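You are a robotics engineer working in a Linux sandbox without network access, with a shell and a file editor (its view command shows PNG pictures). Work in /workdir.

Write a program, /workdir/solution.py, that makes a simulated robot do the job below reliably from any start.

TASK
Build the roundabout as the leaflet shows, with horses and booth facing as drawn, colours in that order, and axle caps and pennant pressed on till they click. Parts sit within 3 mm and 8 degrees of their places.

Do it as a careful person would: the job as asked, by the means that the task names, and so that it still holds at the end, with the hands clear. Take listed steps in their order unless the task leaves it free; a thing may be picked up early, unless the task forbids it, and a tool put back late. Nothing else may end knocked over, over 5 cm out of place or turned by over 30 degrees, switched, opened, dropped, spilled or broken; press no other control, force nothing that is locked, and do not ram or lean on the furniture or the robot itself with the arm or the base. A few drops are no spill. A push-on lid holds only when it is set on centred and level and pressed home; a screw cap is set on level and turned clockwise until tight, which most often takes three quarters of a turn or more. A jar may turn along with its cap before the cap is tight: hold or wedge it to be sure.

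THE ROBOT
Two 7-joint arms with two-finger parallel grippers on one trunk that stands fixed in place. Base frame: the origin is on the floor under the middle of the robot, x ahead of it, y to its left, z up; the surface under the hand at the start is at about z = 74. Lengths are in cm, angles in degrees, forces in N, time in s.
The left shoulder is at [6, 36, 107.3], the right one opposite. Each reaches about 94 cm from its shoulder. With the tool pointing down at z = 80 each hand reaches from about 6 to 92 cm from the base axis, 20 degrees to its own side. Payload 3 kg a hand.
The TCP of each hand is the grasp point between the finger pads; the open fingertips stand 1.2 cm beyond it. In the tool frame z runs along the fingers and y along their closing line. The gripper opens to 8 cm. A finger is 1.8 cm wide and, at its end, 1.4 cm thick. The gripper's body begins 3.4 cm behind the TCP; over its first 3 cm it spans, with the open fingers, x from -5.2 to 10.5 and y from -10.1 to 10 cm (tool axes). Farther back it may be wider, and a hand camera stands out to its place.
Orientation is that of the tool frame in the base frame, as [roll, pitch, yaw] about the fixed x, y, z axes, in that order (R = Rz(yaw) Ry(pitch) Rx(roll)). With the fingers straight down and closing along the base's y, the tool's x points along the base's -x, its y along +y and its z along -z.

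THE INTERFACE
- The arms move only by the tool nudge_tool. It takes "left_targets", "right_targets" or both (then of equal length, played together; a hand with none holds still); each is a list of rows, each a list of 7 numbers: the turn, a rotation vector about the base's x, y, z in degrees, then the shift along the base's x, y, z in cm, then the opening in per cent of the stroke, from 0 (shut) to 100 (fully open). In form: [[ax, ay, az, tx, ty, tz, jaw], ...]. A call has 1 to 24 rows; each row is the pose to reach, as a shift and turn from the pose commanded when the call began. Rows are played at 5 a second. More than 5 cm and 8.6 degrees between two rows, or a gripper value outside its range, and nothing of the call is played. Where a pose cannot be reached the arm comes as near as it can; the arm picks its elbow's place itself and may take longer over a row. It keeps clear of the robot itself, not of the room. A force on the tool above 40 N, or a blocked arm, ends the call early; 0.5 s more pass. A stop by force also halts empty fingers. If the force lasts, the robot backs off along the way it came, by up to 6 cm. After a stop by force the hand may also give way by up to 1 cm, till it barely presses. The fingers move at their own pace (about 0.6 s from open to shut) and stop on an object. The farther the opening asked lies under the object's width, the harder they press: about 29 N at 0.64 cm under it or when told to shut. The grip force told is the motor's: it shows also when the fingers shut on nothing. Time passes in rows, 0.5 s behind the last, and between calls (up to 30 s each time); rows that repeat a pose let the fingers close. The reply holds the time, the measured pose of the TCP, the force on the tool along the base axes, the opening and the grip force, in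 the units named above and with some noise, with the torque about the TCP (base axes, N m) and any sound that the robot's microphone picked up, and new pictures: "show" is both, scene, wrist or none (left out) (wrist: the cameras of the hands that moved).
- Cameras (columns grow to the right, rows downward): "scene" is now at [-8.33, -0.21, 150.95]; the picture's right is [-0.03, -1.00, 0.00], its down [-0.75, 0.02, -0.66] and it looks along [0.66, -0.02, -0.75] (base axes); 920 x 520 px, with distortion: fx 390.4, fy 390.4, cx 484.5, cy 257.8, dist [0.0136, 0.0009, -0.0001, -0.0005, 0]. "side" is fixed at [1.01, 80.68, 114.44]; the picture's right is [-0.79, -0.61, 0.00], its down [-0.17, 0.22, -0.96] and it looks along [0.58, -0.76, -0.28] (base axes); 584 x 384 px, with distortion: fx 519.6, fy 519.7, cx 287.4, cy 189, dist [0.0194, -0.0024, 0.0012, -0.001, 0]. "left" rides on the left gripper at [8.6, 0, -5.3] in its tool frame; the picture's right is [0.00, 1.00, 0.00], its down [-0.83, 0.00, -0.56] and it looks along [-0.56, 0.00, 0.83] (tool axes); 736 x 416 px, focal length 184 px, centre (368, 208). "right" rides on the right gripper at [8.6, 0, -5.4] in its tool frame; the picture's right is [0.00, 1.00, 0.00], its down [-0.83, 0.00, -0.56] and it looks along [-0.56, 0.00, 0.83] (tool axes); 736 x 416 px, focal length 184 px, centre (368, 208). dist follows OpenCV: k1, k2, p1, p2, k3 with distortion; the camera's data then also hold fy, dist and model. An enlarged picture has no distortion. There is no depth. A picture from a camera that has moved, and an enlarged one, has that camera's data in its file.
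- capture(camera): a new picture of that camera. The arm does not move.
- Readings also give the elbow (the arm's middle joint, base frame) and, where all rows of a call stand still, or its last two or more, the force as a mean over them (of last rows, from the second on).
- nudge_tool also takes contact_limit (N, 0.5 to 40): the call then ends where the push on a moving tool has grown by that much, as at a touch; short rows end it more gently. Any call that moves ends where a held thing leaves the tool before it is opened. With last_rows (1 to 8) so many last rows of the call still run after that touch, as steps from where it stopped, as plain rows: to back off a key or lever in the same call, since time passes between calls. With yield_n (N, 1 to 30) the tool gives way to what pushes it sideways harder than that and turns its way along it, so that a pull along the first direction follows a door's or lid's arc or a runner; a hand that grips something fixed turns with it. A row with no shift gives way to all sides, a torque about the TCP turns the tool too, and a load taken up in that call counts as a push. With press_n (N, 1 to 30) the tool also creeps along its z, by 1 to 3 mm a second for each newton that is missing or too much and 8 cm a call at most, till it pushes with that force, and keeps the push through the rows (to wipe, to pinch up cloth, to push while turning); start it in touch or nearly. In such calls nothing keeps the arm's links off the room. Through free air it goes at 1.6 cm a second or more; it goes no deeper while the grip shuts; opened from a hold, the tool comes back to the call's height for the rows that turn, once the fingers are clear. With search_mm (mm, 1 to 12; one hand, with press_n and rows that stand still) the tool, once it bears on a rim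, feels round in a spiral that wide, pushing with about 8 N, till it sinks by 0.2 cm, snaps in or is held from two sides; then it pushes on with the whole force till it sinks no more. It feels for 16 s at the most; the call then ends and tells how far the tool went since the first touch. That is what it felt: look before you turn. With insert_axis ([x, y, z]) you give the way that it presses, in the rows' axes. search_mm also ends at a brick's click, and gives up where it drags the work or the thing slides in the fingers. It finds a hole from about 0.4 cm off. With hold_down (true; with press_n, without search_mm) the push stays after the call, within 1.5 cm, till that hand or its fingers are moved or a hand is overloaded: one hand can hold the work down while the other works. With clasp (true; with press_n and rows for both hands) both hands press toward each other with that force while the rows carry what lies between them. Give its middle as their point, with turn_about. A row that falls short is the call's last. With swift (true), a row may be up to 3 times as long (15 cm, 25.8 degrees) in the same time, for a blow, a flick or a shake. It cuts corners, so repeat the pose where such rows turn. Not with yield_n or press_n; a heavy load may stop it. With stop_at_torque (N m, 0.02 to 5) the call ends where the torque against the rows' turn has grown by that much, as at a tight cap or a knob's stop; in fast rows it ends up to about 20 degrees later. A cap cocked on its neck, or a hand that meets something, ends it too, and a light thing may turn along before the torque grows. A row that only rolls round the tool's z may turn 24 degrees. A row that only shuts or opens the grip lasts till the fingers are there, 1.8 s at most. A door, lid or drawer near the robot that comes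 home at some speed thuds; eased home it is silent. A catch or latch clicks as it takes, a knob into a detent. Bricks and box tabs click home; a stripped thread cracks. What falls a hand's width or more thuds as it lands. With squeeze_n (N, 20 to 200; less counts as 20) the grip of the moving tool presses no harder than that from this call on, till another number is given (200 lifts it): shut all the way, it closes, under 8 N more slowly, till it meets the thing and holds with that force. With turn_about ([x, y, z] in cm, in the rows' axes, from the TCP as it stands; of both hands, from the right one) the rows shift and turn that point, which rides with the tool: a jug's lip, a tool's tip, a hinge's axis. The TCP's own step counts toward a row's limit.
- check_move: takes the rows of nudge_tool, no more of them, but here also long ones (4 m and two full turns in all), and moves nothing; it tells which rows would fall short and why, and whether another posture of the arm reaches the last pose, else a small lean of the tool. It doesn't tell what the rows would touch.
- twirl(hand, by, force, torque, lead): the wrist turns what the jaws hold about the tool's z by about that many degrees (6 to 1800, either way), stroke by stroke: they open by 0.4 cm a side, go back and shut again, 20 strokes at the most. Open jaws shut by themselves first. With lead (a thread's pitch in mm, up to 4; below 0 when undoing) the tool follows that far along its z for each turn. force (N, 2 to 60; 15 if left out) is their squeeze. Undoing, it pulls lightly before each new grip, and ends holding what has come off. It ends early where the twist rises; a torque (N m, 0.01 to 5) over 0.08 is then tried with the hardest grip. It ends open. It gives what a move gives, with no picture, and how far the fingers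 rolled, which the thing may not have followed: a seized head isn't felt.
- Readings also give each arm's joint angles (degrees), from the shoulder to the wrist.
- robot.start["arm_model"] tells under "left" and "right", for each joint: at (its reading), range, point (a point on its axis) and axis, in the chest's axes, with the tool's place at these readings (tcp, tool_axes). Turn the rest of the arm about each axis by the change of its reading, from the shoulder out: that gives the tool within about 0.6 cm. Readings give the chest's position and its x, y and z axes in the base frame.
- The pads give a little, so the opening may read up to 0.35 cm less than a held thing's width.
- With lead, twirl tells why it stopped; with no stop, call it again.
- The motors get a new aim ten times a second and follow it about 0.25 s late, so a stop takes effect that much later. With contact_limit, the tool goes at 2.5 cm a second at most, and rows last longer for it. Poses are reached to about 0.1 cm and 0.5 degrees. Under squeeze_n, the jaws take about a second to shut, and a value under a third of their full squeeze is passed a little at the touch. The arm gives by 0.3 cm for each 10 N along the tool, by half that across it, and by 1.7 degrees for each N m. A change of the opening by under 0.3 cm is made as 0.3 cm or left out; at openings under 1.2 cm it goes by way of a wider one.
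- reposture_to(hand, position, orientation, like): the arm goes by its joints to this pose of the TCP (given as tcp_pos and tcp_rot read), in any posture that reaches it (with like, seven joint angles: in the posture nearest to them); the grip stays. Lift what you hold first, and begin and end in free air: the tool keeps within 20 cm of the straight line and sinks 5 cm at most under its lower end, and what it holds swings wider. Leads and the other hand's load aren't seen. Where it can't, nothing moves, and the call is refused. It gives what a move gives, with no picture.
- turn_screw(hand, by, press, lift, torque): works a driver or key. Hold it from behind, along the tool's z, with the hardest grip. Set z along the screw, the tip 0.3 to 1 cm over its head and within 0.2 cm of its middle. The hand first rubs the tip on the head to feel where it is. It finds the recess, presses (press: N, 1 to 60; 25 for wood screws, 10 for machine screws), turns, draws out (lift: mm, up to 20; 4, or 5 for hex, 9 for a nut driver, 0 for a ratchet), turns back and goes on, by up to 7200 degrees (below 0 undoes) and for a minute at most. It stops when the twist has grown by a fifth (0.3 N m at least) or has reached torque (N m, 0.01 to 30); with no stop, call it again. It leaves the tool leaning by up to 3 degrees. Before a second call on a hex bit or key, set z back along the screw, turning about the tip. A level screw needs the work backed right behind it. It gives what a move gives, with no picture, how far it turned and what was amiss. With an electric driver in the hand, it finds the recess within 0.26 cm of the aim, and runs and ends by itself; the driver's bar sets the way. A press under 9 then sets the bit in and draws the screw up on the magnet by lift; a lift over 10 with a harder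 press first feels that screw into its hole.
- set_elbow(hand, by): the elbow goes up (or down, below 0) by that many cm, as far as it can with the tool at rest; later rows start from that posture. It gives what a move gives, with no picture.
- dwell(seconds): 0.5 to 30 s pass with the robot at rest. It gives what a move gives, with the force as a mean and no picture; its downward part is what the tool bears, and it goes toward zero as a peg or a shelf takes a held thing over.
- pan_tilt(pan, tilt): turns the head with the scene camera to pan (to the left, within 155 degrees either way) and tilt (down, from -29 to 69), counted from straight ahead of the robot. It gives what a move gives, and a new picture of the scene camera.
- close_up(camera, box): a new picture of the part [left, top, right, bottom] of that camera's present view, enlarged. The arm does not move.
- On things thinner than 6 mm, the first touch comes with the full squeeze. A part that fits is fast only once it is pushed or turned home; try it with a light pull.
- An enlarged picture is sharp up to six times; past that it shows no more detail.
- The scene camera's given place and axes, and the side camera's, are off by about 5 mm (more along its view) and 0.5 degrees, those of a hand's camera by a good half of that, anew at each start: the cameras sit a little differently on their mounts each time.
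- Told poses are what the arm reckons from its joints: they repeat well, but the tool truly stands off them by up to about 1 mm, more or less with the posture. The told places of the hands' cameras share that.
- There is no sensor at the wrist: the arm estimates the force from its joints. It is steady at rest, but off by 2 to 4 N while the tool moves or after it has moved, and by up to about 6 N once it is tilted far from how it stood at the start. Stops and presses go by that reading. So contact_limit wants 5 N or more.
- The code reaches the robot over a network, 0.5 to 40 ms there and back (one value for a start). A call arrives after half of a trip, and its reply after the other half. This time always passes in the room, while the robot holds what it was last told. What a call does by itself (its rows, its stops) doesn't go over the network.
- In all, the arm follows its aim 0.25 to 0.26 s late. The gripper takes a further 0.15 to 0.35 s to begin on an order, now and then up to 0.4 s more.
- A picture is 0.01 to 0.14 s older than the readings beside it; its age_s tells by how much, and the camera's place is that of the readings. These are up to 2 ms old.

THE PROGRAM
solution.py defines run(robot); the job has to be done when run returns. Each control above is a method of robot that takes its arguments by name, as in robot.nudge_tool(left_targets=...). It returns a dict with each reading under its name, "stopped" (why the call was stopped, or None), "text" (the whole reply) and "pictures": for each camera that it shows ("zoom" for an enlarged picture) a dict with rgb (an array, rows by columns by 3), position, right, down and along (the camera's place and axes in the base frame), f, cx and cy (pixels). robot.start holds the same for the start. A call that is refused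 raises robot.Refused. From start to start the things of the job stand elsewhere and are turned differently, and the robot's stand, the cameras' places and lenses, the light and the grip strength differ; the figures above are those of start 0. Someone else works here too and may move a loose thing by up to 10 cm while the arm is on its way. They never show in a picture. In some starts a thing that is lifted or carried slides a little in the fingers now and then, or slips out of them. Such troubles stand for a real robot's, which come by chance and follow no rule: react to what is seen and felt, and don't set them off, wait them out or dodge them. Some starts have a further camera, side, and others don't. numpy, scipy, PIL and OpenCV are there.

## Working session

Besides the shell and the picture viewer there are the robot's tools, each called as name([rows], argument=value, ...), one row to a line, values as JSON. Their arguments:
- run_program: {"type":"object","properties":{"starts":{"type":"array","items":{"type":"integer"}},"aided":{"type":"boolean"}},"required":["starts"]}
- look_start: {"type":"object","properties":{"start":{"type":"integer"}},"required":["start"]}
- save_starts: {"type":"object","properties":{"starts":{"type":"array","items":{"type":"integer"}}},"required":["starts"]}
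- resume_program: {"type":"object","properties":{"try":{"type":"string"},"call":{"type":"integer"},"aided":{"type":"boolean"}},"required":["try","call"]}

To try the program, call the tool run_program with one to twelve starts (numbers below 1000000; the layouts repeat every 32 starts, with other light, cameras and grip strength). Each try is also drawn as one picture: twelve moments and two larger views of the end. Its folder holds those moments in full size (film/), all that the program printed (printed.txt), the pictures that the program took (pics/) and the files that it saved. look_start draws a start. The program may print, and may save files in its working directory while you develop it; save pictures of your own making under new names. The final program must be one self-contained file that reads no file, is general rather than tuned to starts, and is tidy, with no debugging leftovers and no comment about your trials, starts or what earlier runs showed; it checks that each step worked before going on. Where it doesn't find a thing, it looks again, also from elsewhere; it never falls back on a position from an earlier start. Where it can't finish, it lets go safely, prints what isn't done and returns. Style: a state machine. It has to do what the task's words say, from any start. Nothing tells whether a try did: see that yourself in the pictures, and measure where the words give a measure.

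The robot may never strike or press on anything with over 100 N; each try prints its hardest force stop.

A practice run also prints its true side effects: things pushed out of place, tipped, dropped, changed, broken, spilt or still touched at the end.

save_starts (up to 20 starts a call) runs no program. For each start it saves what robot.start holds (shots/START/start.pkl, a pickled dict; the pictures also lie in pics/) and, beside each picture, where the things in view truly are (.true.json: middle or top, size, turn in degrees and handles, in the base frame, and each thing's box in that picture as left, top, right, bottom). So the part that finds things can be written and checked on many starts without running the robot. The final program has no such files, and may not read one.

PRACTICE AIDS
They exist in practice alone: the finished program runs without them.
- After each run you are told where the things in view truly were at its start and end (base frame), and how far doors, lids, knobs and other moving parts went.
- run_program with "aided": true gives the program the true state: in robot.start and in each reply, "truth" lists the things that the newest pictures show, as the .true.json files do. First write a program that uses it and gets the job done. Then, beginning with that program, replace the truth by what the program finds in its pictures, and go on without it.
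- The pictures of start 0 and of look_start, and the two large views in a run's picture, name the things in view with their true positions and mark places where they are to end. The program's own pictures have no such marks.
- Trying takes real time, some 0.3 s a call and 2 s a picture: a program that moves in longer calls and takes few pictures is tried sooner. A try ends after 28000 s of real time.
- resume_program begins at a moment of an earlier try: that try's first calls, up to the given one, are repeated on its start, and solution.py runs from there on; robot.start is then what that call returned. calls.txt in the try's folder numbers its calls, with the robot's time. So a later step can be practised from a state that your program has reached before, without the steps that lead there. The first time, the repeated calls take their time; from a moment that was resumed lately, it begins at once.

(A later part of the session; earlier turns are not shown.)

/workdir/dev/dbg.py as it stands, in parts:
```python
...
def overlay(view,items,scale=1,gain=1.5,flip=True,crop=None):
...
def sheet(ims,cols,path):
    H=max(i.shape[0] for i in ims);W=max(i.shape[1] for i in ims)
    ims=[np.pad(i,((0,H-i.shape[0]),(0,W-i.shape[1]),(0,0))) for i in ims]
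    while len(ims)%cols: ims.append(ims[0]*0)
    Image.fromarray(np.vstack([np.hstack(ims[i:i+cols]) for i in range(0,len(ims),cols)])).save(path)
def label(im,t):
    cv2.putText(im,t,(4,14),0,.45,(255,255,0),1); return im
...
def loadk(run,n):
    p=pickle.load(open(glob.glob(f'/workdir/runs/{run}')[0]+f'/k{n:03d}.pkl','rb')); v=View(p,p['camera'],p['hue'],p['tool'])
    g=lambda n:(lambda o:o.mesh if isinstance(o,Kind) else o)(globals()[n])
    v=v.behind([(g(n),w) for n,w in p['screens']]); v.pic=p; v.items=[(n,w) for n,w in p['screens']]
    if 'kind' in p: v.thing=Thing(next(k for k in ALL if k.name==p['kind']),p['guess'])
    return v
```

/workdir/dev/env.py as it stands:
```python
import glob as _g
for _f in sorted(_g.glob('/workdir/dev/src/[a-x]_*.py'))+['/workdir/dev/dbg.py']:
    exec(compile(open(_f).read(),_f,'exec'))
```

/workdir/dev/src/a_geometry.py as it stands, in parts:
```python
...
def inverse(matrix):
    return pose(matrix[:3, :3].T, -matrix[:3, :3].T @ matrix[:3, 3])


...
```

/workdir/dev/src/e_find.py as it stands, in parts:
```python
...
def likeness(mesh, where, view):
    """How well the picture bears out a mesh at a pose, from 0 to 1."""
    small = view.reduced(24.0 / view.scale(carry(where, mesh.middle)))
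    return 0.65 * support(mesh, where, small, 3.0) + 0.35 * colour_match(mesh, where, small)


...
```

```bash
cd /workdir/dev && sed -n '/^\[90\]/,/^\[144\]/p' ../runs/022_start0/log.txt | cut -c1-200 | head -60; head -5 ../runs/022_start0/log.txt | cut -c1-300;  sed -n '/^\[605\]/,/^\[660\]/p' ../runs/022_start0/log.txt | cut -c1-200 | head -40
```

```text
[90] choose->APPROACH large gear left seat c1.9 w1.8 pick [44.98 17.48 76.1 ] y11 l-46 place [64.53  7.9  78.97] y-165 l-46 (1.0s)
   #13 relocate large gear 0.91 moved [-0.02 -0.1   0.    0.    0.    0.17] at [44.72 17.33 74.  ] yaw 26.2 tilt 0.0 
[95] approach->GRASP large gear left seat c-0.1 w1.8 pick [44.96 17.38 76.1 ] y11 l-46 place [64.53  7.9  78.97] y-165 l-46 (1.4s)
[99] grasp->CARRY open 1.75 F [-3.1 -0.8 -4.4] off  (0.0s)
   #14 refit large gear 0.86 moved [ 0.01  0.02 -0.01 -0.07 -0.1  -0.17] at [44.69 17.36 75.96] yaw 26.2 tilt 0.1 
   #15 refit large gear 0.71 moved [-0.01 -0.01 -0.01 -0.1   0.11 -0.01] at [64.77  7.97 89.49] yaw -150.1 tilt 0.0 
   #16 seat [ 0.06 -0.05 -0.02  0.01 -0.01 -0.11] 0.80
   call 108: stopped in row 5 (left hand): the force on the tool changed by as much {} [([64.58, 7.91, 91.2], [1.2, 2.2, -0.3])]
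[109] lower->CARRY open 1.75 F [ 1.4  0.6 -2.1] off [-0.    0.01 12.64] (0.0s)
   #17 refit large gear 0.71 moved [-0.01  0.   -0.01 -0.04  0.09 -0.04] at [64.81  7.93 89.48] yaw -150.1 tilt 0.1 
   #18 refit large gear 0.71 moved [-0.    0.   -0.01  0.04  0.04 -0.03] at [64.8   7.93 89.47] yaw -150.1 tilt 0.2 
   #19 seat [-0.01 -0.   -0.02  0.01 -0.02 -0.18] 0.81
   call 114: stopped in row 7 (left hand): the force on the tool changed by as much {} [([64.52, 7.93, 91.16], [0.9, 1.6, -1.5])]
[115] lower->CARRY open 1.75 F [ 1.3  1.1 -1.5] off [ 0.09 -0.08 12.63] (0.0s)
   #20 refit large gear 0.71 moved [ 0.   -0.01 -0.01 -0.15 -0.06  0.05] at [64.91  7.82 89.47] yaw -150.1 tilt 0.4 
   #21 refit large gear 0.71 moved [-0.    0.01 -0.01  0.09  0.01 -0.06] at [64.9   7.83 89.47] yaw -150.1 tilt 0.4 
   #22 seat [ 0.02 -0.01 -0.02  0.01 -0.01  0.14] 0.81
   call 121: stopped in row 6 (left hand): the force on the tool changed by as much {} [([64.52, 7.85, 91.22], [0.1, 2.5, 0.3])]
[122] lower->CARRY open 1.75 F [ 1.5 -0.1 -1.8] off [ 0.02 -0.11 12.63] (0.0s)
   #23 refit large gear 0.71 moved [ 0.   -0.01 -0.01 -0.12 -0.06  0.05] at [64.87  7.8  89.47] yaw -149.7 tilt 0.2 
   #24 refit large gear 0.71 moved [-0.    0.01 -0.01  0.1  -0.03 -0.05] at [64.86  7.8  89.47] yaw -149.8 tilt 0.3 
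   #25 seat [ 0.01 -0.01 -0.02  0.   -0.01  0.03] 0.81
   call 128: stopped in row 7 (left hand): the force on the tool changed by as much {} [([64.79, 7.91, 91.33], [0.9, 1.8, -2.0])]
[129] lower->CARRY open 1.75 F [ 1.8  1.8 -2.6] off [-0.01 -0.02 12.59] (0.0s)
   #26 refit large gear 0.71 moved [ 0.   -0.   -0.01  0.01 -0.03  0.  ] at [64.85  7.88 89.43] yaw -149.8 tilt 0.3 
   #27 refit large gear 0.71 moved [-0.   -0.   -0.01 -0.   -0.04 -0.  ] at [64.84  7.88 89.42] yaw -149.8 tilt 0.3 
   #28 seat [-0.02  0.04 -0.03  0.01 -0.    0.04] 0.80
   call 135: stopped in row 5 (left hand): the force on the tool changed by as much {} [([64.57, 7.79, 91.31], [0.4, 2.3, 0.6])]
[136] lower->CARRY open 1.75 F [ 1.9  1.4 -1.8] off [ 0.06  0.01 12.59] (0.0s)
   #29 refit large gear 0.71 moved [ 0.   -0.   -0.   -0.01 -0.02  0.02] at [64.89  7.95 89.43] yaw -150.2 tilt 0.2 
   #30 refit large gear 0.71 moved [-0.    0.   -0.    0.05 -0.05 -0.04] at [64.89  7.95 89.42] yaw -150.3 tilt 0.2 
   #31 seat [-0.01  0.02 -0.02  0.01 -0.01 -0.16] 0.80
   call 142: stopped in row 6 (left hand): the force on the tool changed by as much {} [([64.6, 7.96, 91.19], [1.5, 0.7, -1.5])]
[143] lower->CARRY open 1.75 F [ 2.2  2.3 -4. ] off [ 18.42 -10.96  15.41] (0.1s)
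   #32 refit large gear 0.71 moved [-0.   -0.   -0.    0.02  0.01 -0.02] at [64.82  8.01 89.45] yaw -150.0 tilt 0.3 
   #33 refit large gear 0.88 moved [ 0.    0.   -0.01  0.11 -0.05  0.01] at [46.03 18.99 75.55] yaw -0.1 tilt 0.3 
[151] lower->RELEASE open 1.75 F [-4.6 -2.1 -4. ] off [-0.03  0.    0.01] (0.0s)
   #34 relocate large gear 0.91 moved [-0.01  0.02  0.    0.    0.   -0.08] at [45.97 19.02 74.  ] yaw -0.2 tilt 0.0 
[155] choose->APPROACH large gear left seat c2.0 w1.8 pick [45.97 19.26 76.1 ] y90 l-46 place [64.7   7.75 79.02] y-120 l-46 (1.0s)
   #35 relocate large gear 0.89 moved [-0.01 -0.04  0.    0.    0.    0.09] at [45.96 18.98 74.  ] yaw -0.1 tilt 0.0 
[160] approach->GRASP large gear left seat c-0.0 w1.8 pick [45.96 19.21 76.1 ] y90 l-46 place [64.7   7.75 79.02] y-120 l-46 (1.2s)
[164] grasp->CARRY open 1.75 F [ 0.4 -0.9 -3.7] off  (0.0s)
   #36 refit large gear 0.85 moved [-0.01 -0.   -0.01  0.2  -0.13 -0.08] at [45.98 18.9  76.02] yaw -0.2 tilt 0.2 
   #37 refit large gear 0.74 moved [-0.   -0.   -0.01 -0.06  0.13 -0.  ] at [64.83  7.95 89.49] yaw 150.1 tilt 0.3 
   #38 seat [-0.   -0.03  0.    0.    0.    0.08] 0.74
   call 173: stopped in row 6 (left hand): the force on the tool changed by as much {} [([64.62, 7.75, 91.16], [1.0, 3.5, -0.6])]
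[174] lower->CARRY open 1.75 F [-0.9  2.1 -2.6] off [-0.01 -0.05 12.61] (0.0s)
   #39 refit large gear 0.74 moved [ 0.01 -0.01 -0.01 -0.11 -0.1   0.1 ] at [64.82  7.87 89.52] yaw 149.8 tilt 0.4 
   #40 refit large gear 0.74 moved [-0.    0.   -0.01  0.06 -0.01 -0.02] at [64.82  7.87 89.51] yaw 149.7 tilt 0.5 
   #41 seat [-0.01  0.01 -0.01  0.01 -0.01  0.06] 0.73
   call 179: stopped in row 6 (left hand): the force on the tool changed by as much {} [([64.65, 7.67, 91.22], [-2.6, 1.5, -0.5])]
[180] lower->CARRY open 1.75 F [-1.1  2.3 -2.5] off [ 0.   0.  12.6] (0.0s)
   #42 refit large gear 0.74 moved [-0.    0.   -0.01  0.08  0.11 -0.06] at [64.79  7.95 89.5 ] yaw 150.2 tilt 0.4 
   #43 refit large gear 0.75 moved [ 0.   -0.   -0.01  0.03 -0.01  0.02] at [64.8   7.95 89.49] yaw 150.2 tilt 0.5 
   #44 seat [-0.04  0.05 -0.03  0.01 -0.01  0.01] 0.74
   call 186: stopped in row 6 (left hand): the force on the tool changed by as much {} [([64.58, 7.64, 91.26], [0.9, 2.0, -0.1])]
[187] lower->CARRY open 1.75 F [-0.7  3.3 -1.4] off [-0.01 -0.01 12.6 ] (0.0s)
   #45 refit large gear 0.75 moved [-0.    0.   -0.01  0.03  0.02 -0.01] at [64.75  7.97 89.48] yaw 150.1 tilt 0.3 
   #46 refit large gear 0.75 moved [ 0.   -0.   -0.01 -0.02 -0.03  0.03] at [64.75  7.97 89.47] yaw 150.1 tilt 0.3 
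   #47 seat [-0.02 -0.02 -0.03 -0.   -0.01  0.06] 0.79
[11] survey->CALIBRATE  (3.6s)
   #1 detect 18/18 [('red horse', 0.74, [80.3, -7.5], 0)]
[37] calibrate->REHEARSE [(array([ 8.97,  0.02, -6.15]), array([-0.  , -0.02, -0.08])), (array([ 8.96,  0.06, -5.83]), array([ 0.  ,  0.02, -0.1 ]))] (20.3s)
[37] rehearse->CHOOSE [] (13.9s)
[37] choose->APPROACH pay booth right seat c0.0 w2.8 pick [42.49 -9.61 76.31] y75 l-10 place [69.07 -0.26 78.31] y0 l-10 (0.4s)
[605] choose->APPROACH pennant left seat c1.1 w1.4 pick [48.18 14.06 75.35] y4 l0 place [64.74  7.98 89.6 ] y-60 l0 (0.3s)
   #133 relocate pennant 0.87 moved [ -0.22  -0.09  -0.     0.     0.   -10.43] at [47.96 13.97 74.  ] yaw -36.9 tilt 0.0 
[611] approach->GRASP pennant left seat c-0.9 w1.4 pick [47.96 13.97 75.35] y-7 l0 place [64.74  7.98 89.6 ] y-60 l0 (0.7s)
   call 613: stopped in row 5 (left hand): the force on the tool changed by as much {} [([47.94, 13.98, 75.57], [-2.9, -1.0, -1.3])]
[616] grasp->CARRY open 1.32 F [ 0.1 -1.  -1.9] off  (0.0s)
   #134 refit pennant 0.82 moved [ 0.01  0.01  0.01 -0.04  0.07 -0.07] at [47.95 13.93 75.8 ] yaw -37.1 tilt 0.1 
   #135 refit pennant 0.84 moved [ 0.    0.   -0.    0.01 -0.05 -0.06] at [64.73  7.99 89.44] yaw -89.9 tilt 0.2 
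   #136 seat [-0.01  0.03 -0.06 -0.03 -0.01  0.21] 0.92
   call 625: stopped in row 5 (left hand): the force on the tool changed by as much {} [([64.67, 7.97, 90.72], [-2.8, -0.7, -2.0])]
[626] lower->CARRY open 1.32 F [-0.4 -0.9 -1.4] off [ 0.04 -0.    1.25] (0.0s)
   #137 refit pennant 0.85 moved [ 0.   -0.   -0.    0.02 -0.02 -0.06] at [64.77  8.01 89.44] yaw -90.0 tilt 0.1 
   #138 refit pennant 0.85 moved [ 0.   -0.   -0.    0.03 -0.01 -0.05] at [64.77  8.   89.44] yaw -90.0 tilt 0.1 
   #139 seat [-0.05  0.   -0.06 -0.02 -0.    0.08] 0.92
   call 631: stopped in row 6 (left hand): the force on the tool changed by as much {} [([64.65, 8.16, 90.51], [-1.6, -0.7, -2.0])]
[632] lower->CARRY open 1.32 F [-0.7 -1.4 -2.6] off [-0.01 -0.01  1.29] (0.0s)
   #140 refit pennant 0.85 moved [ 0.01  0.   -0.    0.08 -0.13 -0.05] at [64.68  8.02 89.48] yaw -89.6 tilt 0.6 
   #141 refit pennant 0.85 moved [-0.   -0.   -0.   -0.01  0.05 -0.03] at [64.68  8.02 89.48] yaw -89.6 tilt 0.5 
   #142 seat [ 0.02  0.02 -0.07 -0.02 -0.02 -0.01] 0.92
   call 638: stopped in row 5 (left hand): the force on the tool changed by as much {} [([64.78, 7.91, 90.71], [-2.8, 0.0, -0.3])]
[639] lower->CARRY open 1.32 F [-0.6 -2.1 -4. ] off [-0.02 -0.01  1.29] (0.0s)
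   #143 refit pennant 0.85 moved [ 0.01  0.    0.    0.14 -0.11 -0.07] at [64.69  8.02 89.48] yaw -89.7 tilt 0.3 
   #144 refit pennant 0.85 moved [-0.01 -0.01 -0.   -0.1   0.21 -0.03] at [64.68  8.02 89.47] yaw -89.7 tilt 0.1 
   #145 seat [-0.01 -0.02 -0.06 -0.02 -0.01 -0.  ] 0.92
   call 645: stopped in row 6 (left hand): the force on the tool changed by as much {} [([64.62, 8.16, 90.53], [0.0, 0.5, -3.3])]
[646] lower->CARRY open 1.32 F [-1.6 -0.5 -2. ] off [-0.04 -0.01  1.24] (0.0s)
   #146 refit pennant 0.85 moved [ 0.   -0.01  0.01  0.07  0.07 -0.08] at [64.65  8.   89.44] yaw -89.8 tilt 0.1 
   #147 refit pennant 0.84 moved [ 0.   -0.01  0.01  0.05  0.03 -0.1 ] at [64.66  7.99 89.44] yaw -89.9 tilt 0.1 
   #148 seat [ 0.01 -0.01 -0.05 -0.02 -0.01  0.02] 0.92
   call 652: stopped in row 6 (left hand): the force on the tool changed by as much {} [([64.68, 8.13, 90.6], [-2.7, 0.5, -1.8])]
[653] lower->CARRY open 1.32 F [-0.8 -2.4 -3.9] off [ 0.03 -0.06  1.23] (0.0s)
   #149 refit pennant 0.83 moved [ 0.01  0.    0.    0.09 -0.12 -0.11] at [64.74  7.95 89.42] yaw -90.0 tilt 0.3 
   #150 refit pennant 0.84 moved [ 0.01  0.   -0.    0.07 -0.1  -0.09] at [64.74  7.96 89.42] yaw -90.1 tilt 0.4 
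   #151 seat [ 0.01  0.   -0.06 -0.02 -0.01 -0.  ] 0.91
   call 659: stopped in row 6 (left hand): the force on the tool changed by as much {} [([64.57, 8.0, 90.73], [0.1, -1.2, -3.0])]
[660] lower->CARRY open 1.32 F [-2.8 -1.4 -2.8] off [16.76 -5.95 15.39] (0.1s)
```

```bash
cd /workdir/dev && cat sh.py ov.py dbg.py t27.py | head -120
```

```text
import sys,glob,cv2,numpy as np
run=glob.glob(f'/workdir/runs/{sys.argv[1]}')[0]; cols=int(sys.argv[2]); W=1500//cols
ims=[cv2.imread(glob.glob(f'{run}/v{int(n):03d}_*')[0]) for n in sys.argv[3:]]
ims=[cv2.resize(i,(W,W*416//736),interpolation=cv2.INTER_AREA) for i in ims]
while len(ims)%cols: ims.append(ims[0]*0)
cv2.imwrite('/workdir/dev/s1.png',np.vstack([np.hstack(ims[i:i+cols]) for i in range(0,len(ims),cols)]))
from env import *
# python ov.py RUN crop n...   enlarged overlays of kept views
run,crop=sys.argv[1],int(sys.argv[2]); ims=[]
for n in sys.argv[3:]:
    v=loadk(run,int(n)); p=v.pic
    if 'kind' in p: mesh=v.thing.kind.mesh
    else: mesh=DECK.mesh if p['found'][2,3]>78 else BASE
    print(n,p.get('kind'),(inverse(v.tool)@p['found'])[:3,3],f'lean {lean_of(v.tool):.0f} yaw {hand_yaw(v.tool):.0f}')
    ims.append(label(overlay(v,[(mesh,p['found'])],2,1.3,crop=crop),n))
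sheet(ims,max(1,780//crop),'s1.png')
import pickle,glob,os,sys,time,json
from PIL import Image
np.set_printoptions(precision=3,suppress=True,linewidth=170)
def overlay(view,items,scale=1,gain=1.5,flip=True,crop=None):
    im=np.clip(view.rgb.astype(np.float32)*gain,0,255).astype(np.uint8)
    im=cv2.resize(im,None,fx=scale,fy=scale,interpolation=cv2.INTER_CUBIC)
    for mesh,T in items:
        l=contour(mesh,inverse(view.camera)@T,view,4/scale)
        for p in (l.pixels+.5)*scale-.5:
            x,y=int(round(p[0])),int(round(p[1]))
            im[y:y+1,x:x+1]=(0,255,0)
    if crop is not None:
        im=im[:,max(0,im.shape[1]//2-crop*scale//2):im.shape[1]//2+crop*scale//2]
    return np.ascontiguousarray(im[::-1,::-1] if flip else im)
def sheet(ims,cols,path):
    H=max(i.shape[0] for i in ims);W=max(i.shape[1] for i in ims)
    ims=[np.pad(i,((0,H-i.shape[0]),(0,W-i.shape[1]),(0,0))) for i in ims]
    while len(ims)%cols: ims.append(ims[0]*0)
    Image.fromarray(np.vstack([np.hstack(ims[i:i+cols]) for i in range(0,len(ims),cols)])).save(path)
def label(im,t):
    cv2.putText(im,t,(4,14),0,.45,(255,255,0),1); return im
def loadv(path,mount=None,shade=None):
    p=pickle.load(open(path,'rb'))
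    cam=p['camera'] if mount is None else p['tool']@mount
    v=View(p,cam,shade,p['tool']); v.pic=p
    if shade is None: v.table_hue=v.commonest_hue()
    return v
NAMES={'idler gear':IDLER,'red crank wheel':CRANK,'roundabout deck':DECK,'purple striped drum':PURPLE_DRUM,'red striped drum':RED_DRUM,'striped canopy':CANOPY,'thrust collar':COLLAR,'large gear':GEAR,'pay booth':BOOTH,'red horse':RED_HORSE,'teal horse':TEAL_HORSE,'yellow horse':YELLOW_HORSE,'axle cap':CAP}
ALL=[BOOTH,COLLAR,GEAR,IDLER,CRANK,CAP,CAP,DECK,RED_HORSE,RED_HORSE,TEAL_HORSE,TEAL_HORSE,YELLOW_HORSE,YELLOW_HORSE,PURPLE_DRUM,RED_DRUM,CANOPY,PENNANT]
def truth(s):
    out={}
    for f in glob.glob(f'/workdir/shots/{s%32}/**/*.true.json',recursive=True):
        d=json.load(open(f))
        for t in (d if isinstance(d,list) else d.get('things',d)): out[t['name'],tuple(t['centre'])]=t
    return list(out.values())
def loadk(run,n):
    p=pickle.load(open(glob.glob(f'/workdir/runs/{run}')[0]+f'/k{n:03d}.pkl','rb')); v=View(p,p['camera'],p['hue'],p['tool'])
    g=lambda n:(lambda o:o.mesh if isinstance(o,Kind) else o)(globals()[n])
    v=v.behind([(g(n),w) for n,w in p['screens']]); v.pic=p; v.items=[(n,w) for n,w in p['screens']]
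    if 'kind' in p: v.thing=Thing(next(k for k in ALL if k.name==p['kind']),p['guess'])
    return v
from env import *
import re
out=collections.defaultdict(list)
for run in sorted(sum((glob.glob(f'/workdir/runs/{p}') for p in sys.argv[1:]),[])):
    L=open(run+'/log.txt').read().split('\n')
    for i,l in enumerate(L):
        m=re.match(r'\s+#(\d+) refit',l)
        if m and 'grasp->CARRY' in L[i-1]:
            v=loadk(run[14:],int(m[1])); t=v.thing; mesh=t.kind.mesh
            if tilt(t.pose)>10: continue
            r=refine(mesh,t.pose,[v],(.3,.3,.3,0,0,1),.15); ray=unit(t.middle-v.camera[:3,3]); d=(r-t.pose)[:3,3]
            up=np.cross(v.camera[:3,0],ray)
            out[t.kind.name.split()[-1] if 'gear' not in t.kind.name else t.kind.name].append((lean_of(v.tool),d@ray,d@up,d@v.camera[:3,0],likeness(mesh,r,v)))
for k,a in out.items():
    a=np.array(a); print(f'{k:11s} n{len(a)} along {a[:,1].mean():+.2f}±{a[:,1].std():.2f} up {a[:,2].mean():+.2f}±{a[:,2].std():.2f} side {a[:,3].mean():+.2f}±{a[:,3].std():.2f} score {a[:,4].mean():.2f} min {a[:,4].min():.2f}',' '.join(f'{x[0]:.0f}:{x[1]:+.2f}' for x in sorted(map(tuple,a))[:12]))
```

```bash
cd /workdir/dev && sed -n '/^\[187\]/,/^\[22[0-9]\] choose/p' ../runs/022_start0/log.txt | cut -c1-170 | tail -12; grep -n "" ../runs/022_start0/calls.txt | sed -n '106,110p' | cut -c1-420; python sh.py 022_start0 2 15 16 135 136
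```

```text
   #156 refit pennant 0.83 moved [-0.01  0.03 -0.01  0.14 -0.05 -0.02] at [48.05 14.09 75.95] yaw -0.1 tilt 0.2 
   #157 refit pennant 0.84 moved [-0.01 -0.   -0.   -0.08  0.14 -0.01] at [64.69  8.02 89.45] yaw -89.6 tilt 0.2 
   #158 seat [-0.01  0.01 -0.07 -0.04 -0.02 -0.02] 0.90
   call 690: stopped in row 10 (left hand): the force on the tool changed by as muc {} [([64.7, 8.05, 89.96], [0.1, -0.2, -2.1])]
[690] lower->PRESS open 1.32 F [ 0.1 -0.2 -2.1] off [0.02 0.03 0.33] (0.0s)
   call 691:  {'heard': 'snap'} [([64.7, 8.1, 89.82], [-9.3, 5.0, 21.5])]
[691] press->RELEASE open 1.32 F [-9.3  5.  21.5] off [0.02 0.08 0.19] (0.0s)
   #159 relocate pennant 0.77 moved [ 0.05 -0.19  0.    0.    0.   -0.33] at [64.76  7.91 88.18] yaw -90.0 tilt 0.0 
[695] choose->INSPECT  (0.0s)
[695] inspect->RETREAT  (0.0s)
[697] retreat->DONE  (0.1s)
elbow-wall 15.289999999999992 cpu 118.607311046
106:106 164.2 s close_up
107:107 165.5 s nudge_tool
108:108 167.0 s nudge_tool
109:109 167.9 s nudge_tool
110:110 167.9 s close_up
```

View /workdir/dev/s1.png

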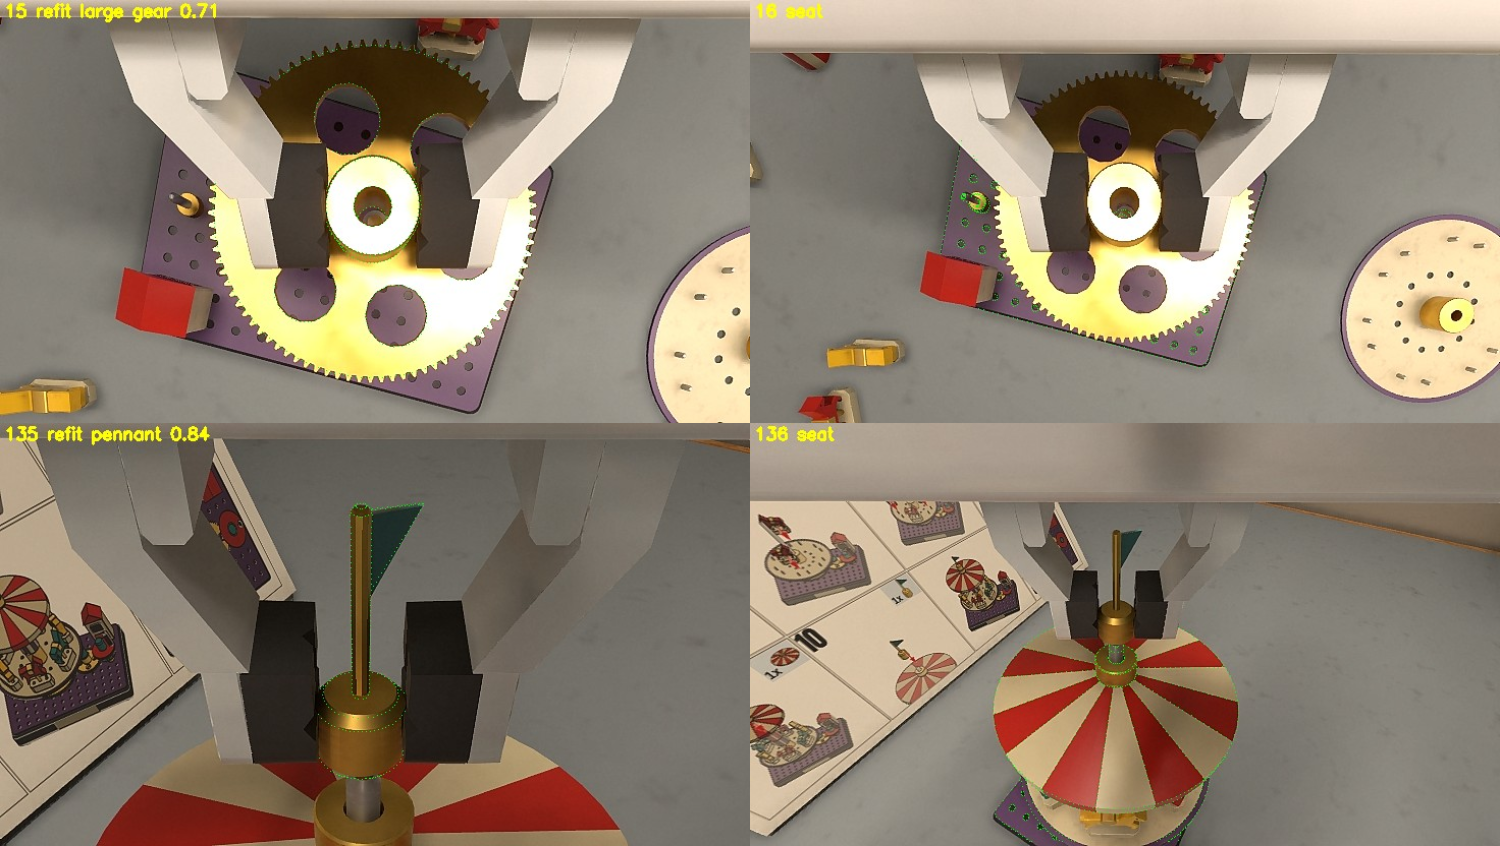

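```bash
cd /workdir/dev && cat > x_exp.py <<'E'
import numpy as np
np.set_printoptions(precision=2,suppress=True,linewidth=200)
def run(robot):
    log=open('log.txt','w')
    r=robot.start; p0=np.array(r['left_tcp_pos']); cum=np.zeros(3); jaw=0
    def go(d,n=1,rest=1,tag='',**k):
        nonlocal cum
        d=np.array(d,float); rows=[[0,0,0,*map(float,d*min(i+1,n)/n),jaw] for i in range(n+rest)]
        r=robot.nudge_tool(left_targets=rows,**k); cum=cum+d
        print(tag,'cmd',cum,'err',np.array(r['left_tcp_pos'])-p0-cum,'rot',r['left_tcp_rot'],'F',r['left_force'],'T',r['left_wrist_torque'],r['stopped'] or '',file=log,flush=True)
    print(p0,r['left_force'],file=log)
    go((0,0,0),tag='still')
    go((0,0,1),4,tag='up'); go((0,0,0),tag='still')
    for i in range(5): go((0,0,-.1),tag='down')
    for i in range(5): go((.04,0,0),tag='x')
    for i in range(5): go((-.04,0,0),tag='-x')
    for i in range(5): go((0,.04,0),tag='y')
    for i in range(5): go((0,-.04,0),tag='-y')
    for i in range(18): go((0,0,-.1),tag='down')
E
cp x_exp.py ../solution.py
```

```text
(no output)
```

resume_program(try="022_start0", call=107)

```text
start 0: the program ran to its end; ended at 208 s after 46 calls; force stops 0; side effects: rb gear is still touched; picture: runs/023_start0/film.png
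truly, at the start (base frame, cm): thrust collar middle [63.5, -6.7, 74.4], turned 61.0 degrees; large gear middle [44.8, 17.3, 75.2], turned 26.0 degrees; idler gear middle [43.0, -3.0, 74.5], turned -11.0 degrees; red crank wheel middle [53.0, -29.7, 75.5], turned 108.0 degrees; pay booth middle [42.5, -9.6, 76.1], turned 164.0 degrees; roundabout deck middle [63.5, 29.1, 75.0], turned -28.0 degrees; red horse middle [54.1, 9.0, 75.9], turned 98.0 degrees; teal horse middle [71.7, -27.3, 75.9], turned 158.0 degrees; yellow horse middle [75.5, -5.9, 75.9], turned -77.0 degrees; red horse middle [80.2, -7.5, 75.9], turned -162.0 degrees; teal horse middle [46.4, 7.1, 75.9], turned 178.0 degrees; yellow horse middle [65.7, -15.8, 75.9], turned -148.0 degrees; purple striped drum middle [50.5, -17.8, 75.1], turned 42.0 degrees; red striped drum middle [58.7, -12.6, 75.1], turned 60.0 degrees; striped canopy middle [82.7, -31.7, 75.3], turned -91.0 degrees; axle cap middle [71.7, -20.4, 74.5], turned 88.0 degrees
truly, at the end (base frame, cm): thrust collar middle [64.7, 8.0, 76.4], turned 121.0 degrees; large gear middle [64.7, 8.0, 89.4], turned -150.0 degrees; idler gear middle [43.0, -3.0, 74.5], turned -11.0 degrees; red crank wheel middle [53.0, -29.7, 75.5], turned 108.0 degrees; pay booth middle [69.1, -0.3, 78.1], turned -90.0 degrees; roundabout deck middle [63.5, 29.1, 75.0], turned -28.0 degrees; red horse middle [54.1, 9.0, 75.9], turned 98.0 degrees; teal horse middle [71.7, -27.3, 75.9], turned 158.0 degrees; yellow horse middle [75.5, -5.9, 75.9], turned -77.0 degrees; red horse middle [80.2, -7.5, 75.9], turned -162.0 degrees; teal horse middle [46.4, 7.1, 75.9], turned 178.0 degrees; yellow horse middle [65.7, -15.8, 75.9], turned -148.0 degrees; purple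 striped drum middle [50.5, -17.8, 75.1], turned 42.0 degrees; red striped drum middle [58.7, -12.6, 75.1], turned 60.0 degrees; striped canopy middle [82.7, -31.7, 75.3], turned -91.0 degrees; axle cap middle [71.7, -20.4, 74.5], turned 88.0 degrees
```

```bash
cd /workdir/dev && cat ../runs/023_start0/log.txt | cut -c1-170
```

```text
[64.63  7.88 91.68] [1.1, 2.6, -0.7]
still cmd [0. 0. 0.] err [0.   0.   0.01] rot [-180.0, -46.2, 15.4] F [0.8, 2.6, -0.8] T [-0.21, 0.11, -0.17] 
up cmd [0. 0. 1.] err [-0.06  0.02  0.02] rot [-180.0, -46.2, 15.4] F [-0.7, 1.2, 0.1] T [-0.08, 0.08, -0.14] 
still cmd [0. 0. 1.] err [-0.05  0.02 -0.01] rot [-180.0, -46.2, 15.4] F [-0.6, 1.1, 0.1] T [-0.07, 0.09, -0.12] 
down cmd [0.  0.  0.9] err [-0.02  0.02 -0.02] rot [-180.0, -46.2, 15.4] F [0.5, 2.2, 0.0] T [-0.21, 0.13, -0.16] 
down cmd [0.  0.  0.8] err [-0.02  0.02  0.06] rot [-180.0, -46.2, 15.4] F [0.5, 2.1, 0.0] T [-0.2, 0.14, -0.15] 
down cmd [0.  0.  0.7] err [-0.02  0.02  0.03] rot [-180.0, -46.2, 15.4] F [1.3, 1.5, -0.4] T [-0.2, 0.2, -0.13] 
down cmd [0.  0.  0.6] err [0.02 0.03 0.03] rot [-180.0, -46.2, 15.4] F [1.5, 1.8, 0.2] T [-0.23, 0.24, -0.17] 
down cmd [0.  0.  0.5] err [ 0.01  0.03 -0.02] rot [-180.0, -46.2, 15.4] F [2.2, 1.7, -0.4] T [-0.21, 0.27, -0.16] 
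x cmd [0.04 0.   0.5 ] err [-0.03  0.03 -0.02] rot [-180.0, -46.2, 15.4] F [2.1, 1.8, -0.6] T [-0.22, 0.25, -0.18] 
x cmd [0.08 0.   0.5 ] err [-0.07  0.03 -0.02] rot [-180.0, -46.2, 15.4] F [2.2, 1.8, -0.6] T [-0.22, 0.26, -0.18] 
x cmd [0.12 0.   0.5 ] err [-0.11  0.03 -0.02] rot [-180.0, -46.2, 15.4] F [2.2, 1.8, -0.9] T [-0.22, 0.24, -0.18] 
x cmd [0.16 0.   0.5 ] err [-0.04  0.02 -0.05] rot [-180.0, -46.2, 15.4] F [0.6, 0.9, -1.9] T [-0.17, 0.04, -0.2] 
x cmd [0.2 0.  0.5] err [-0.08  0.02 -0.04] rot [-180.0, -46.2, 15.4] F [0.7, 1.1, -1.9] T [-0.18, 0.05, -0.21] 
-x cmd [0.16 0.   0.5 ] err [-0.04  0.02 -0.05] rot [-180.0, -46.2, 15.4] F [0.7, 0.9, -2.1] T [-0.16, 0.03, -0.19] 
-x cmd [0.12 0.   0.5 ] err [ 0.    0.02 -0.05] rot [-180.0, -46.2, 15.4] F [0.7, 1.0, -1.8] T [-0.18, 0.05, -0.21] 
-x cmd [0.08 0.   0.5 ] err [-0.05  0.03  0.05] rot [-180.0, -46.2, 15.4] F [0.7, 1.2, -2.8] T [-0.16, 0.03, -0.26] 
-x cmd [0.04 0.   0.5 ] err [-0.01  0.03  0.04] rot [-180.0, -46.2, 15.4] F [0.5, 1.2, -2.6] T [-0.16, 0.02, -0.26] 
-x cmd [-0.   0.   0.5] err [-0.06  0.04  0.01] rot [-180.0, -46.2, 15.4] F [-0.2, 0.9, -2.2] T [-0.16, 0.02, -0.22] 
y cmd [-0.    0.04  0.5 ] err [-0.06  0.   -0.  ] rot [-180.0, -46.2, 15.4] F [-0.3, 1.1, -2.2] T [-0.18, 0.01, -0.23] 
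y cmd [-0.    0.08  0.5 ] err [-0.06 -0.04 -0.  ] rot [-180.0, -46.2, 15.4] F [-0.4, 0.8, -2.1] T [-0.15, 0.02, -0.21] 
y cmd [-0.    0.12  0.5 ] err [-0.06  0.03 -0.01] rot [-180.0, -46.2, 15.4] F [-0.3, 2.2, -1.8] T [-0.22, 0.04, -0.28] 
y cmd [-0.    0.16  0.5 ] err [-0.06 -0.02 -0.01] rot [-180.0, -46.2, 15.4] F [0.0, 2.3, -1.8] T [-0.23, 0.06, -0.28] 
y cmd [-0.   0.2  0.5] err [-0.06 -0.06 -0.01] rot [-180.0, -46.2, 15.4] F [0.0, 2.1, -1.9] T [-0.2, 0.05, -0.27] 
-y cmd [-0.    0.16  0.5 ] err [-0.06 -0.02 -0.01] rot [-180.0, -46.2, 15.4] F [-0.4, 2.4, -1.9] T [-0.23, 0.03, -0.3] 
-y cmd [-0.    0.12  0.5 ] err [-0.06  0.02 -0.01] rot [-180.0, -46.2, 15.4] F [-0.4, 2.1, -1.7] T [-0.21, 0.04, -0.27] 
-y cmd [-0.    0.08  0.5 ] err [-0.06  0.06 -0.01] rot [-180.0, -46.2, 15.4] F [-0.1, 2.1, -1.7] T [-0.2, 0.06, -0.27] 
-y cmd [-0.    0.04  0.5 ] err [-0.05  0.   -0.04] rot [-180.0, -46.2, 15.4] F [-0.4, 1.2, -0.8] T [-0.15, 0.15, -0.21] 
-y cmd [-0.  -0.   0.5] err [-0.05  0.05 -0.03] rot [-180.0, -46.2, 15.4] F [-0.2, 1.1, -0.9] T [-0.15, 0.16, -0.21] 
down cmd [-0.  -0.   0.4] err [-0.05  0.05  0.07] rot [-180.0, -46.2, 15.4] F [-0.3, 1.0, -0.7] T [-0.14, 0.17, -0.2] 
down cmd [-0.  -0.   0.3] err [-0.01  0.03  0.05] rot [-180.0, -46.2, 15.4] F [0.8, 2.7, -1.3] T [-0.25, 0.2, -0.21] 
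down cmd [-0.  -0.   0.2] err [-0.04  0.04  0.01] rot [-180.0, -46.2, 15.4] F [0.8, 2.3, -0.6] T [-0.22, 0.25, -0.12] 
down cmd [-0.  -0.   0.1] err [-0.03  0.07 -0.03] rot [-180.0, -46.2, 15.4] F [1.7, 2.2, -0.8] T [-0.24, 0.22, -0.11] 
down cmd [-0. -0.  0.] err [-0.01 -0.04 -0.03] rot [-180.0, -46.2, 15.4] F [0.7, 1.9, -0.5] T [-0.24, 0.16, -0.06] 
down cmd [-0.  -0.  -0.1] err [-0.01 -0.03  0.08] rot [-180.0, -46.2, 15.4] F [0.7, 2.1, -1.1] T [-0.23, 0.12, -0.08] 
down cmd [-0.  -0.  -0.2] err [ 0.   -0.04  0.05] rot [-180.0, -46.2, 15.4] F [1.1, 2.3, -1.9] T [-0.29, 0.05, -0.1] 
down cmd [-0.  -0.  -0.3] err [ 0.02 -0.01 -0.  ] rot [-180.0, -46.2, 15.4] F [1.2, 1.9, -1.9] T [-0.28, 0.06, -0.09] 
down cmd [-0.  -0.  -0.4] err [-0.07 -0.02 -0.  ] rot [-180.0, -46.2, 15.4] F [1.5, 2.1, -0.9] T [-0.26, 0.14, -0.06] 
down cmd [-0.  -0.  -0.5] err [-0.07  0.01  0.05] rot [-179.9, -46.2, 15.3] F [3.2, 2.6, 0.0] T [-0.26, 0.32, -0.02] 
down cmd [-0.  -0.  -0.6] err [-0.13  0.06 -0.02] rot [-179.9, -46.2, 15.3] F [1.4, 3.1, 0.2] T [-0.22, 0.34, -0.03] 
down cmd [-0.  -0.  -0.7] err [-0.13  0.06  0.08] rot [-179.9, -46.2, 15.3] F [1.0, 3.3, -0.3] T [-0.21, 0.32, -0.02] 
down cmd [-0.  -0.  -0.8] err [-0.08  0.06  0.11] rot [-179.7, -46.2, 15.3] F [-2.4, 6.4, 1.5] T [-0.19, 0.3, -0.15] 
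down cmd [-0.  -0.  -0.9] err [-0.12  0.06  0.02] rot [-179.9, -46.2, 15.4] F [-1.3, 4.7, -0.1] T [-0.1, 0.09, -0.09] 
down cmd [-0. -0. -1.] err [-0.11  0.06  0.07] rot [-179.7, -46.2, 15.3] F [-4.1, 5.6, 0.6] T [-0.08, 0.11, -0.11] 
down cmd [-0.  -0.  -1.1] err [-0.09  0.04  0.09] rot [-179.9, -46.2, 15.4] F [-0.8, 4.4, 0.6] T [-0.08, 0.2, -0.06] 
down cmd [-0.  -0.  -1.2] err [-0.09  0.04  0.11] rot [-179.9, -46.2, 15.5] F [0.0, 5.4, 1.2] T [-0.19, 0.26, -0.12] 
down cmd [-0.  -0.  -1.3] err [-0.11  0.03  0.07] rot [-179.9, -46.2, 15.5] F [0.3, 4.6, 0.7] T [-0.13, 0.23, -0.04] 
```

```bash
cd /workdir/dev && sed -n '/^\[143\]/,/^\[24[0-9]\] choose/p' ../runs/022_start1/log.txt | cut -c1-170 | head -50; sed -n '/^\[383\]/,/^\[401\]/p' ../runs/022_start1/log.txt | cut -c1-170
```

```text
[143] choose->APPROACH crank wheel right seat c1.4 w3.6 pick [53.42 -7.02 75.42] y36 l0 place [64.63 -0.55 78.36] y45 l0 (0.6s)
   #24 relocate crank wheel 0.83 moved [ 0.   -0.05  0.    0.    0.    3.08] at [53.43 -7.07 74.  ] yaw -95.5 tilt 0.0 
[148] approach->GRASP crank wheel right seat c-0.6 w3.6 pick [53.43 -7.07 75.42] y40 l0 place [64.63 -0.55 78.36] y45 l0 (1.0s)
[152] grasp->CARRY open 3.46 F [-0.6 -0.6 -0.4] off  (0.0s)
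   #25 refit crank wheel 0.83 moved [ 0.02 -0.02  0.02  0.03  0.17  0.13] at [53.4  -7.11 76.01] yaw -95.5 tilt 0.1 
   #26 refit crank wheel 0.75 moved [-0.13 -0.17  0.07  0.88 -0.47  2.15] at [64.51 -0.7  79.37] yaw -87.9 tilt 1.0 
[158] carry->CARRY  (1.1s)
   #27 refit crank wheel 0.76 moved [ 0.   -0.01  0.   -0.01 -0.07  0.17] at [64.51 -0.71 79.37] yaw -87.7 tilt 1.0 
   #28 refit crank wheel 0.75 moved [-0.01  0.01  0.    0.01  0.1   0.27] at [64.5  -0.7  79.37] yaw -87.5 tilt 0.9 
   #29 seat [ 0.04 -0.05  0.01  0.02  0.05 -0.11] 0.86
   #30 refit crank wheel 0.75 moved [ 0.   -0.    0.   -0.02 -0.03  0.12] at [64.67 -0.6  79.39] yaw -89.8 tilt 0.2 
   #31 seat [ 0.   -0.01  0.04  0.03  0.04  0.01] 0.85
   call 166: stopped in row 6 (right hand): the force on the tool changed by as muc {} [([64.87, -0.34, 80.12], [-0.3, 0.0, 1.0])]
[167] lower->CARRY open 3.44 F [-0.4 -0.6 -0.8] off [-0.08 -0.03  2.17] (0.0s)
   #32 refit crank wheel 0.76 moved [ 0.   -0.   -0.    0.04 -0.01  0.09] at [64.58 -0.63 79.3 ] yaw -90.2 tilt 0.4 
   #33 refit crank wheel 0.76 moved [-0.   -0.    0.   -0.01 -0.    0.07] at [64.58 -0.63 79.3 ] yaw -90.1 tilt 0.3 
   #34 seat [-0.02 -0.01  0.01  0.    0.03 -0.03] 0.83
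   call 172: stopped in row 6 (right hand): the force on the tool changed by as muc {} [([64.84, -0.35, 80.1], [-0.3, -0.7, 0.1])]
[173] lower->CARRY open 3.44 F [-1.  -0.7 -1. ] off [-0.04 -0.04  2.17] (0.0s)
   #35 refit crank wheel 0.76 moved [-0.    0.01 -0.   -0.01  0.05  0.1 ] at [64.59 -0.66 79.29] yaw -90.0 tilt 0.2 
   #36 refit crank wheel 0.76 moved [-0.    0.   -0.    0.02  0.04  0.06] at [64.59 -0.66 79.28] yaw -89.9 tilt 0.2 
   #37 seat [0.04 0.01 0.02 0.   0.03 0.02] 0.84
   call 179: stopped in row 5 (right hand): the force on the tool changed by as muc {} [([64.93, -0.32, 80.1], [-1.4, -0.1, 0.7])]
[180] lower->CARRY open 3.44 F [-0.5 -0.6 -1. ] off [-0.05 -0.04  2.15] (0.0s)
   #38 refit crank wheel 0.76 moved [ 0.    0.   -0.    0.01  0.02  0.1 ] at [64.63 -0.65 79.27] yaw -89.8 tilt 0.2 
   #39 refit crank wheel 0.75 moved [ 0.    0.   -0.    0.03  0.01  0.09] at [64.64 -0.65 79.27] yaw -89.7 tilt 0.2 
   #40 seat [-0.03 -0.    0.01 -0.    0.02  0.02] 0.84
[187] lower->RELEASE open 3.44 F [ 0.2 -0.8 -1.2] off [-0.12 -0.11 -0.05] (0.0s)
   #41 relocate crank wheel 0.80 moved [0.16 0.14 0.   0.   0.   5.98] at [64.69 -0.58 76.81] yaw -84.1 tilt 0.0 
[191] choose->APPROACH axle cap left seat c1.8 w1.3 pick [59.23 21.95 75.53] y-15 l-10 place [64.67  2.49 79.45] y-75 l-10 (0.8s)
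   #42 relocate axle cap 0.91 moved [-0.03  0.07 -0.    0.    0.    1.13] at [59.2  22.02 74.  ] yaw 1.1 tilt 0.0 
[198] approach->GRASP axle cap left seat c-0.2 w1.3 pick [59.21 22.02 75.53] y-14 l-10 place [64.66  2.49 79.45] y-105 l-10 (0.7s)
[202] grasp->CARRY open 1.23 F [-0.4 -0.2  1.2] off  (0.0s)
   #43 refit axle cap 0.80 moved [-0.   -0.01  0.    0.07  0.04  0.01] at [59.2  22.01 76.03] yaw 1.2 tilt 0.3 
   #44 refit axle cap 0.90 moved [ 0.    0.    0.    0.03 -0.06  0.  ] at [64.65  2.47 79.29] yaw -89.9 tilt 0.3 
   #45 seat [ 0.04  0.08  0.01  0.01 -0.02  0.16] 0.92
[211] lower->PRESS open 1.23 F [-1.   2.5  1.8] off [-0.   -0.03  0.16] (0.0s)
   call 212:  {'heard': 'snap'} [([64.68, 2.51, 79.39], [-5.5, 6.3, 17.0])]
[212] press->RELEASE open 1.23 F [-5.5  6.3 17. ] off [-0.04 -0.02  0.03] (0.0s)
   #46 relocate axle cap 0.84 moved [-0.   -0.02  0.    0.    0.   -0.35] at [64.67  2.53 77.93] yaw -90.2 tilt 0.0 
[216] choose->APPROACH axle cap right seat c2.1 w1.3 pick [ 64.7  -28.27  75.53] y60 l10 place [64.72 -0.53 79.45] y90 l10 (0.4s)
   #47 relocate axle cap 0.86 moved [0.01 0.02 0.   0.   0.   0.48] at [ 64.72 -28.25  74.  ] yaw 0.5 tilt 0.0 
[223] approach->GRASP axle cap right seat c0.1 w1.3 pick [ 64.72 -28.25  75.53] y61 l10 place [64.72 -0.53 79.45] y90 l10 (0.7s)
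[227] grasp->CARRY open 1.23 F [-0.9 -1.2  0.5] off  (0.0s)
   #48 refit axle cap 0.85 moved [ 0.02 -0.02 -0.01  0.1  -0.   -0.  ] at [ 64.74 -28.28  76.96] yaw 0.5 tilt 0.3 
   #49 refit axle cap 0.82 moved [-0.   -0.    0.   -0.02  0.06 -0.01] at [64.68 -0.52 79.26] yaw 30.0 tilt 0.2 
   #50 seat [-0.02 -0.07  0.    0.07  0.1  -0.21] 0.85
[236] lower->PRESS open 1.23 F [-0.8 -0.6  1.4] off [0.   0.05 0.16] (0.0s)
   call 237:  {'heard': 'snap'} [([64.68, -0.51, 79.38], [-6.8, -2.5, 15.2])]
[237] press->RELEASE open 1.23 F [-6.8 -2.5 15.2] off [0.02 0.07 0.03] (0.0s)
[383] approach->APPROACH yellow horse left table c10.0 w1.05 SKEW-18 pick [79.67 12.12 76.87] y-144 l-10 place [40.13  0.93 76.9 ] y150 l-10 (1.3s)
   #80 relocate yellow horse 0.84 moved [-0.02  0.05 -0.    0.    0.   -0.31] at [79.53 12.09 74.  ] yaw -126.1 tilt 0.0 
[388] approach->GRASP yellow horse left table c8.0 w1.05 SKEW-18 pick [79.64 12.17 76.87] y-144 l-10 place [40.07  1.13 76.9 ] y-120 l-10 (1.2s)
[392] grasp->CARRY open 0.96 F [-1.8 -0.5  1.2] off  (0.0s)
   #81 refit yellow horse 0.87 moved [-0.02  0.01  0.01  0.04 -0.1  -0.16] at [79.49 12.09 76.78] yaw -144.3 tilt 0.3 
   call 395:  {'heard': 'thud'} []
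   call 396: stopped in row 1 (left hand): the held thing left the tool; the comman {} [([40.09, 1.17, 88.04], [0.2, 0.6, 2.7])]
[396] recover->RELEASE  (0.0s)
   TRUTH call 398: yellow horse at [33.9 -9.5 75.6] unknown
   #82 relocate yellow horse 0.02 moved [  0.49  -1.38  -0.     0.     0.   -19.1 ] at [40.49 -0.32 74.  ] yaw -139.3 tilt 0.0 
[401] choose->SEARCH  (0.0s)
```

```bash
cd /workdir/dev && cat > t39.py <<'E'
from env import *
ims=[]
for n in (25,26):
    v=loadk('022_start1',n); p=v.pic; mesh=v.thing.kind.mesh
    for w in ('guess','found'):
        print(n,w,(inverse(v.tool)@p[w])[:3,3],likeness(mesh,p[w],v))
        if n==26 or w=='found': ims.append(label(overlay(v,[(mesh,p[w])],2,1.3,crop=260)[150:700],f'{n} {w}'))
sheet(ims,3,'s1.png')
E
python t39.py
```

```text
25 guess [ 0.036 -0.     1.389] 0.7715731000558321
25 found [ 0.029 -0.027  1.371] 0.8316820939943451
26 guess [ 0.029 -0.027  1.371] 0.5736408676009871
26 found [ 0.243 -0.056  1.301] 0.7544935985137609
```

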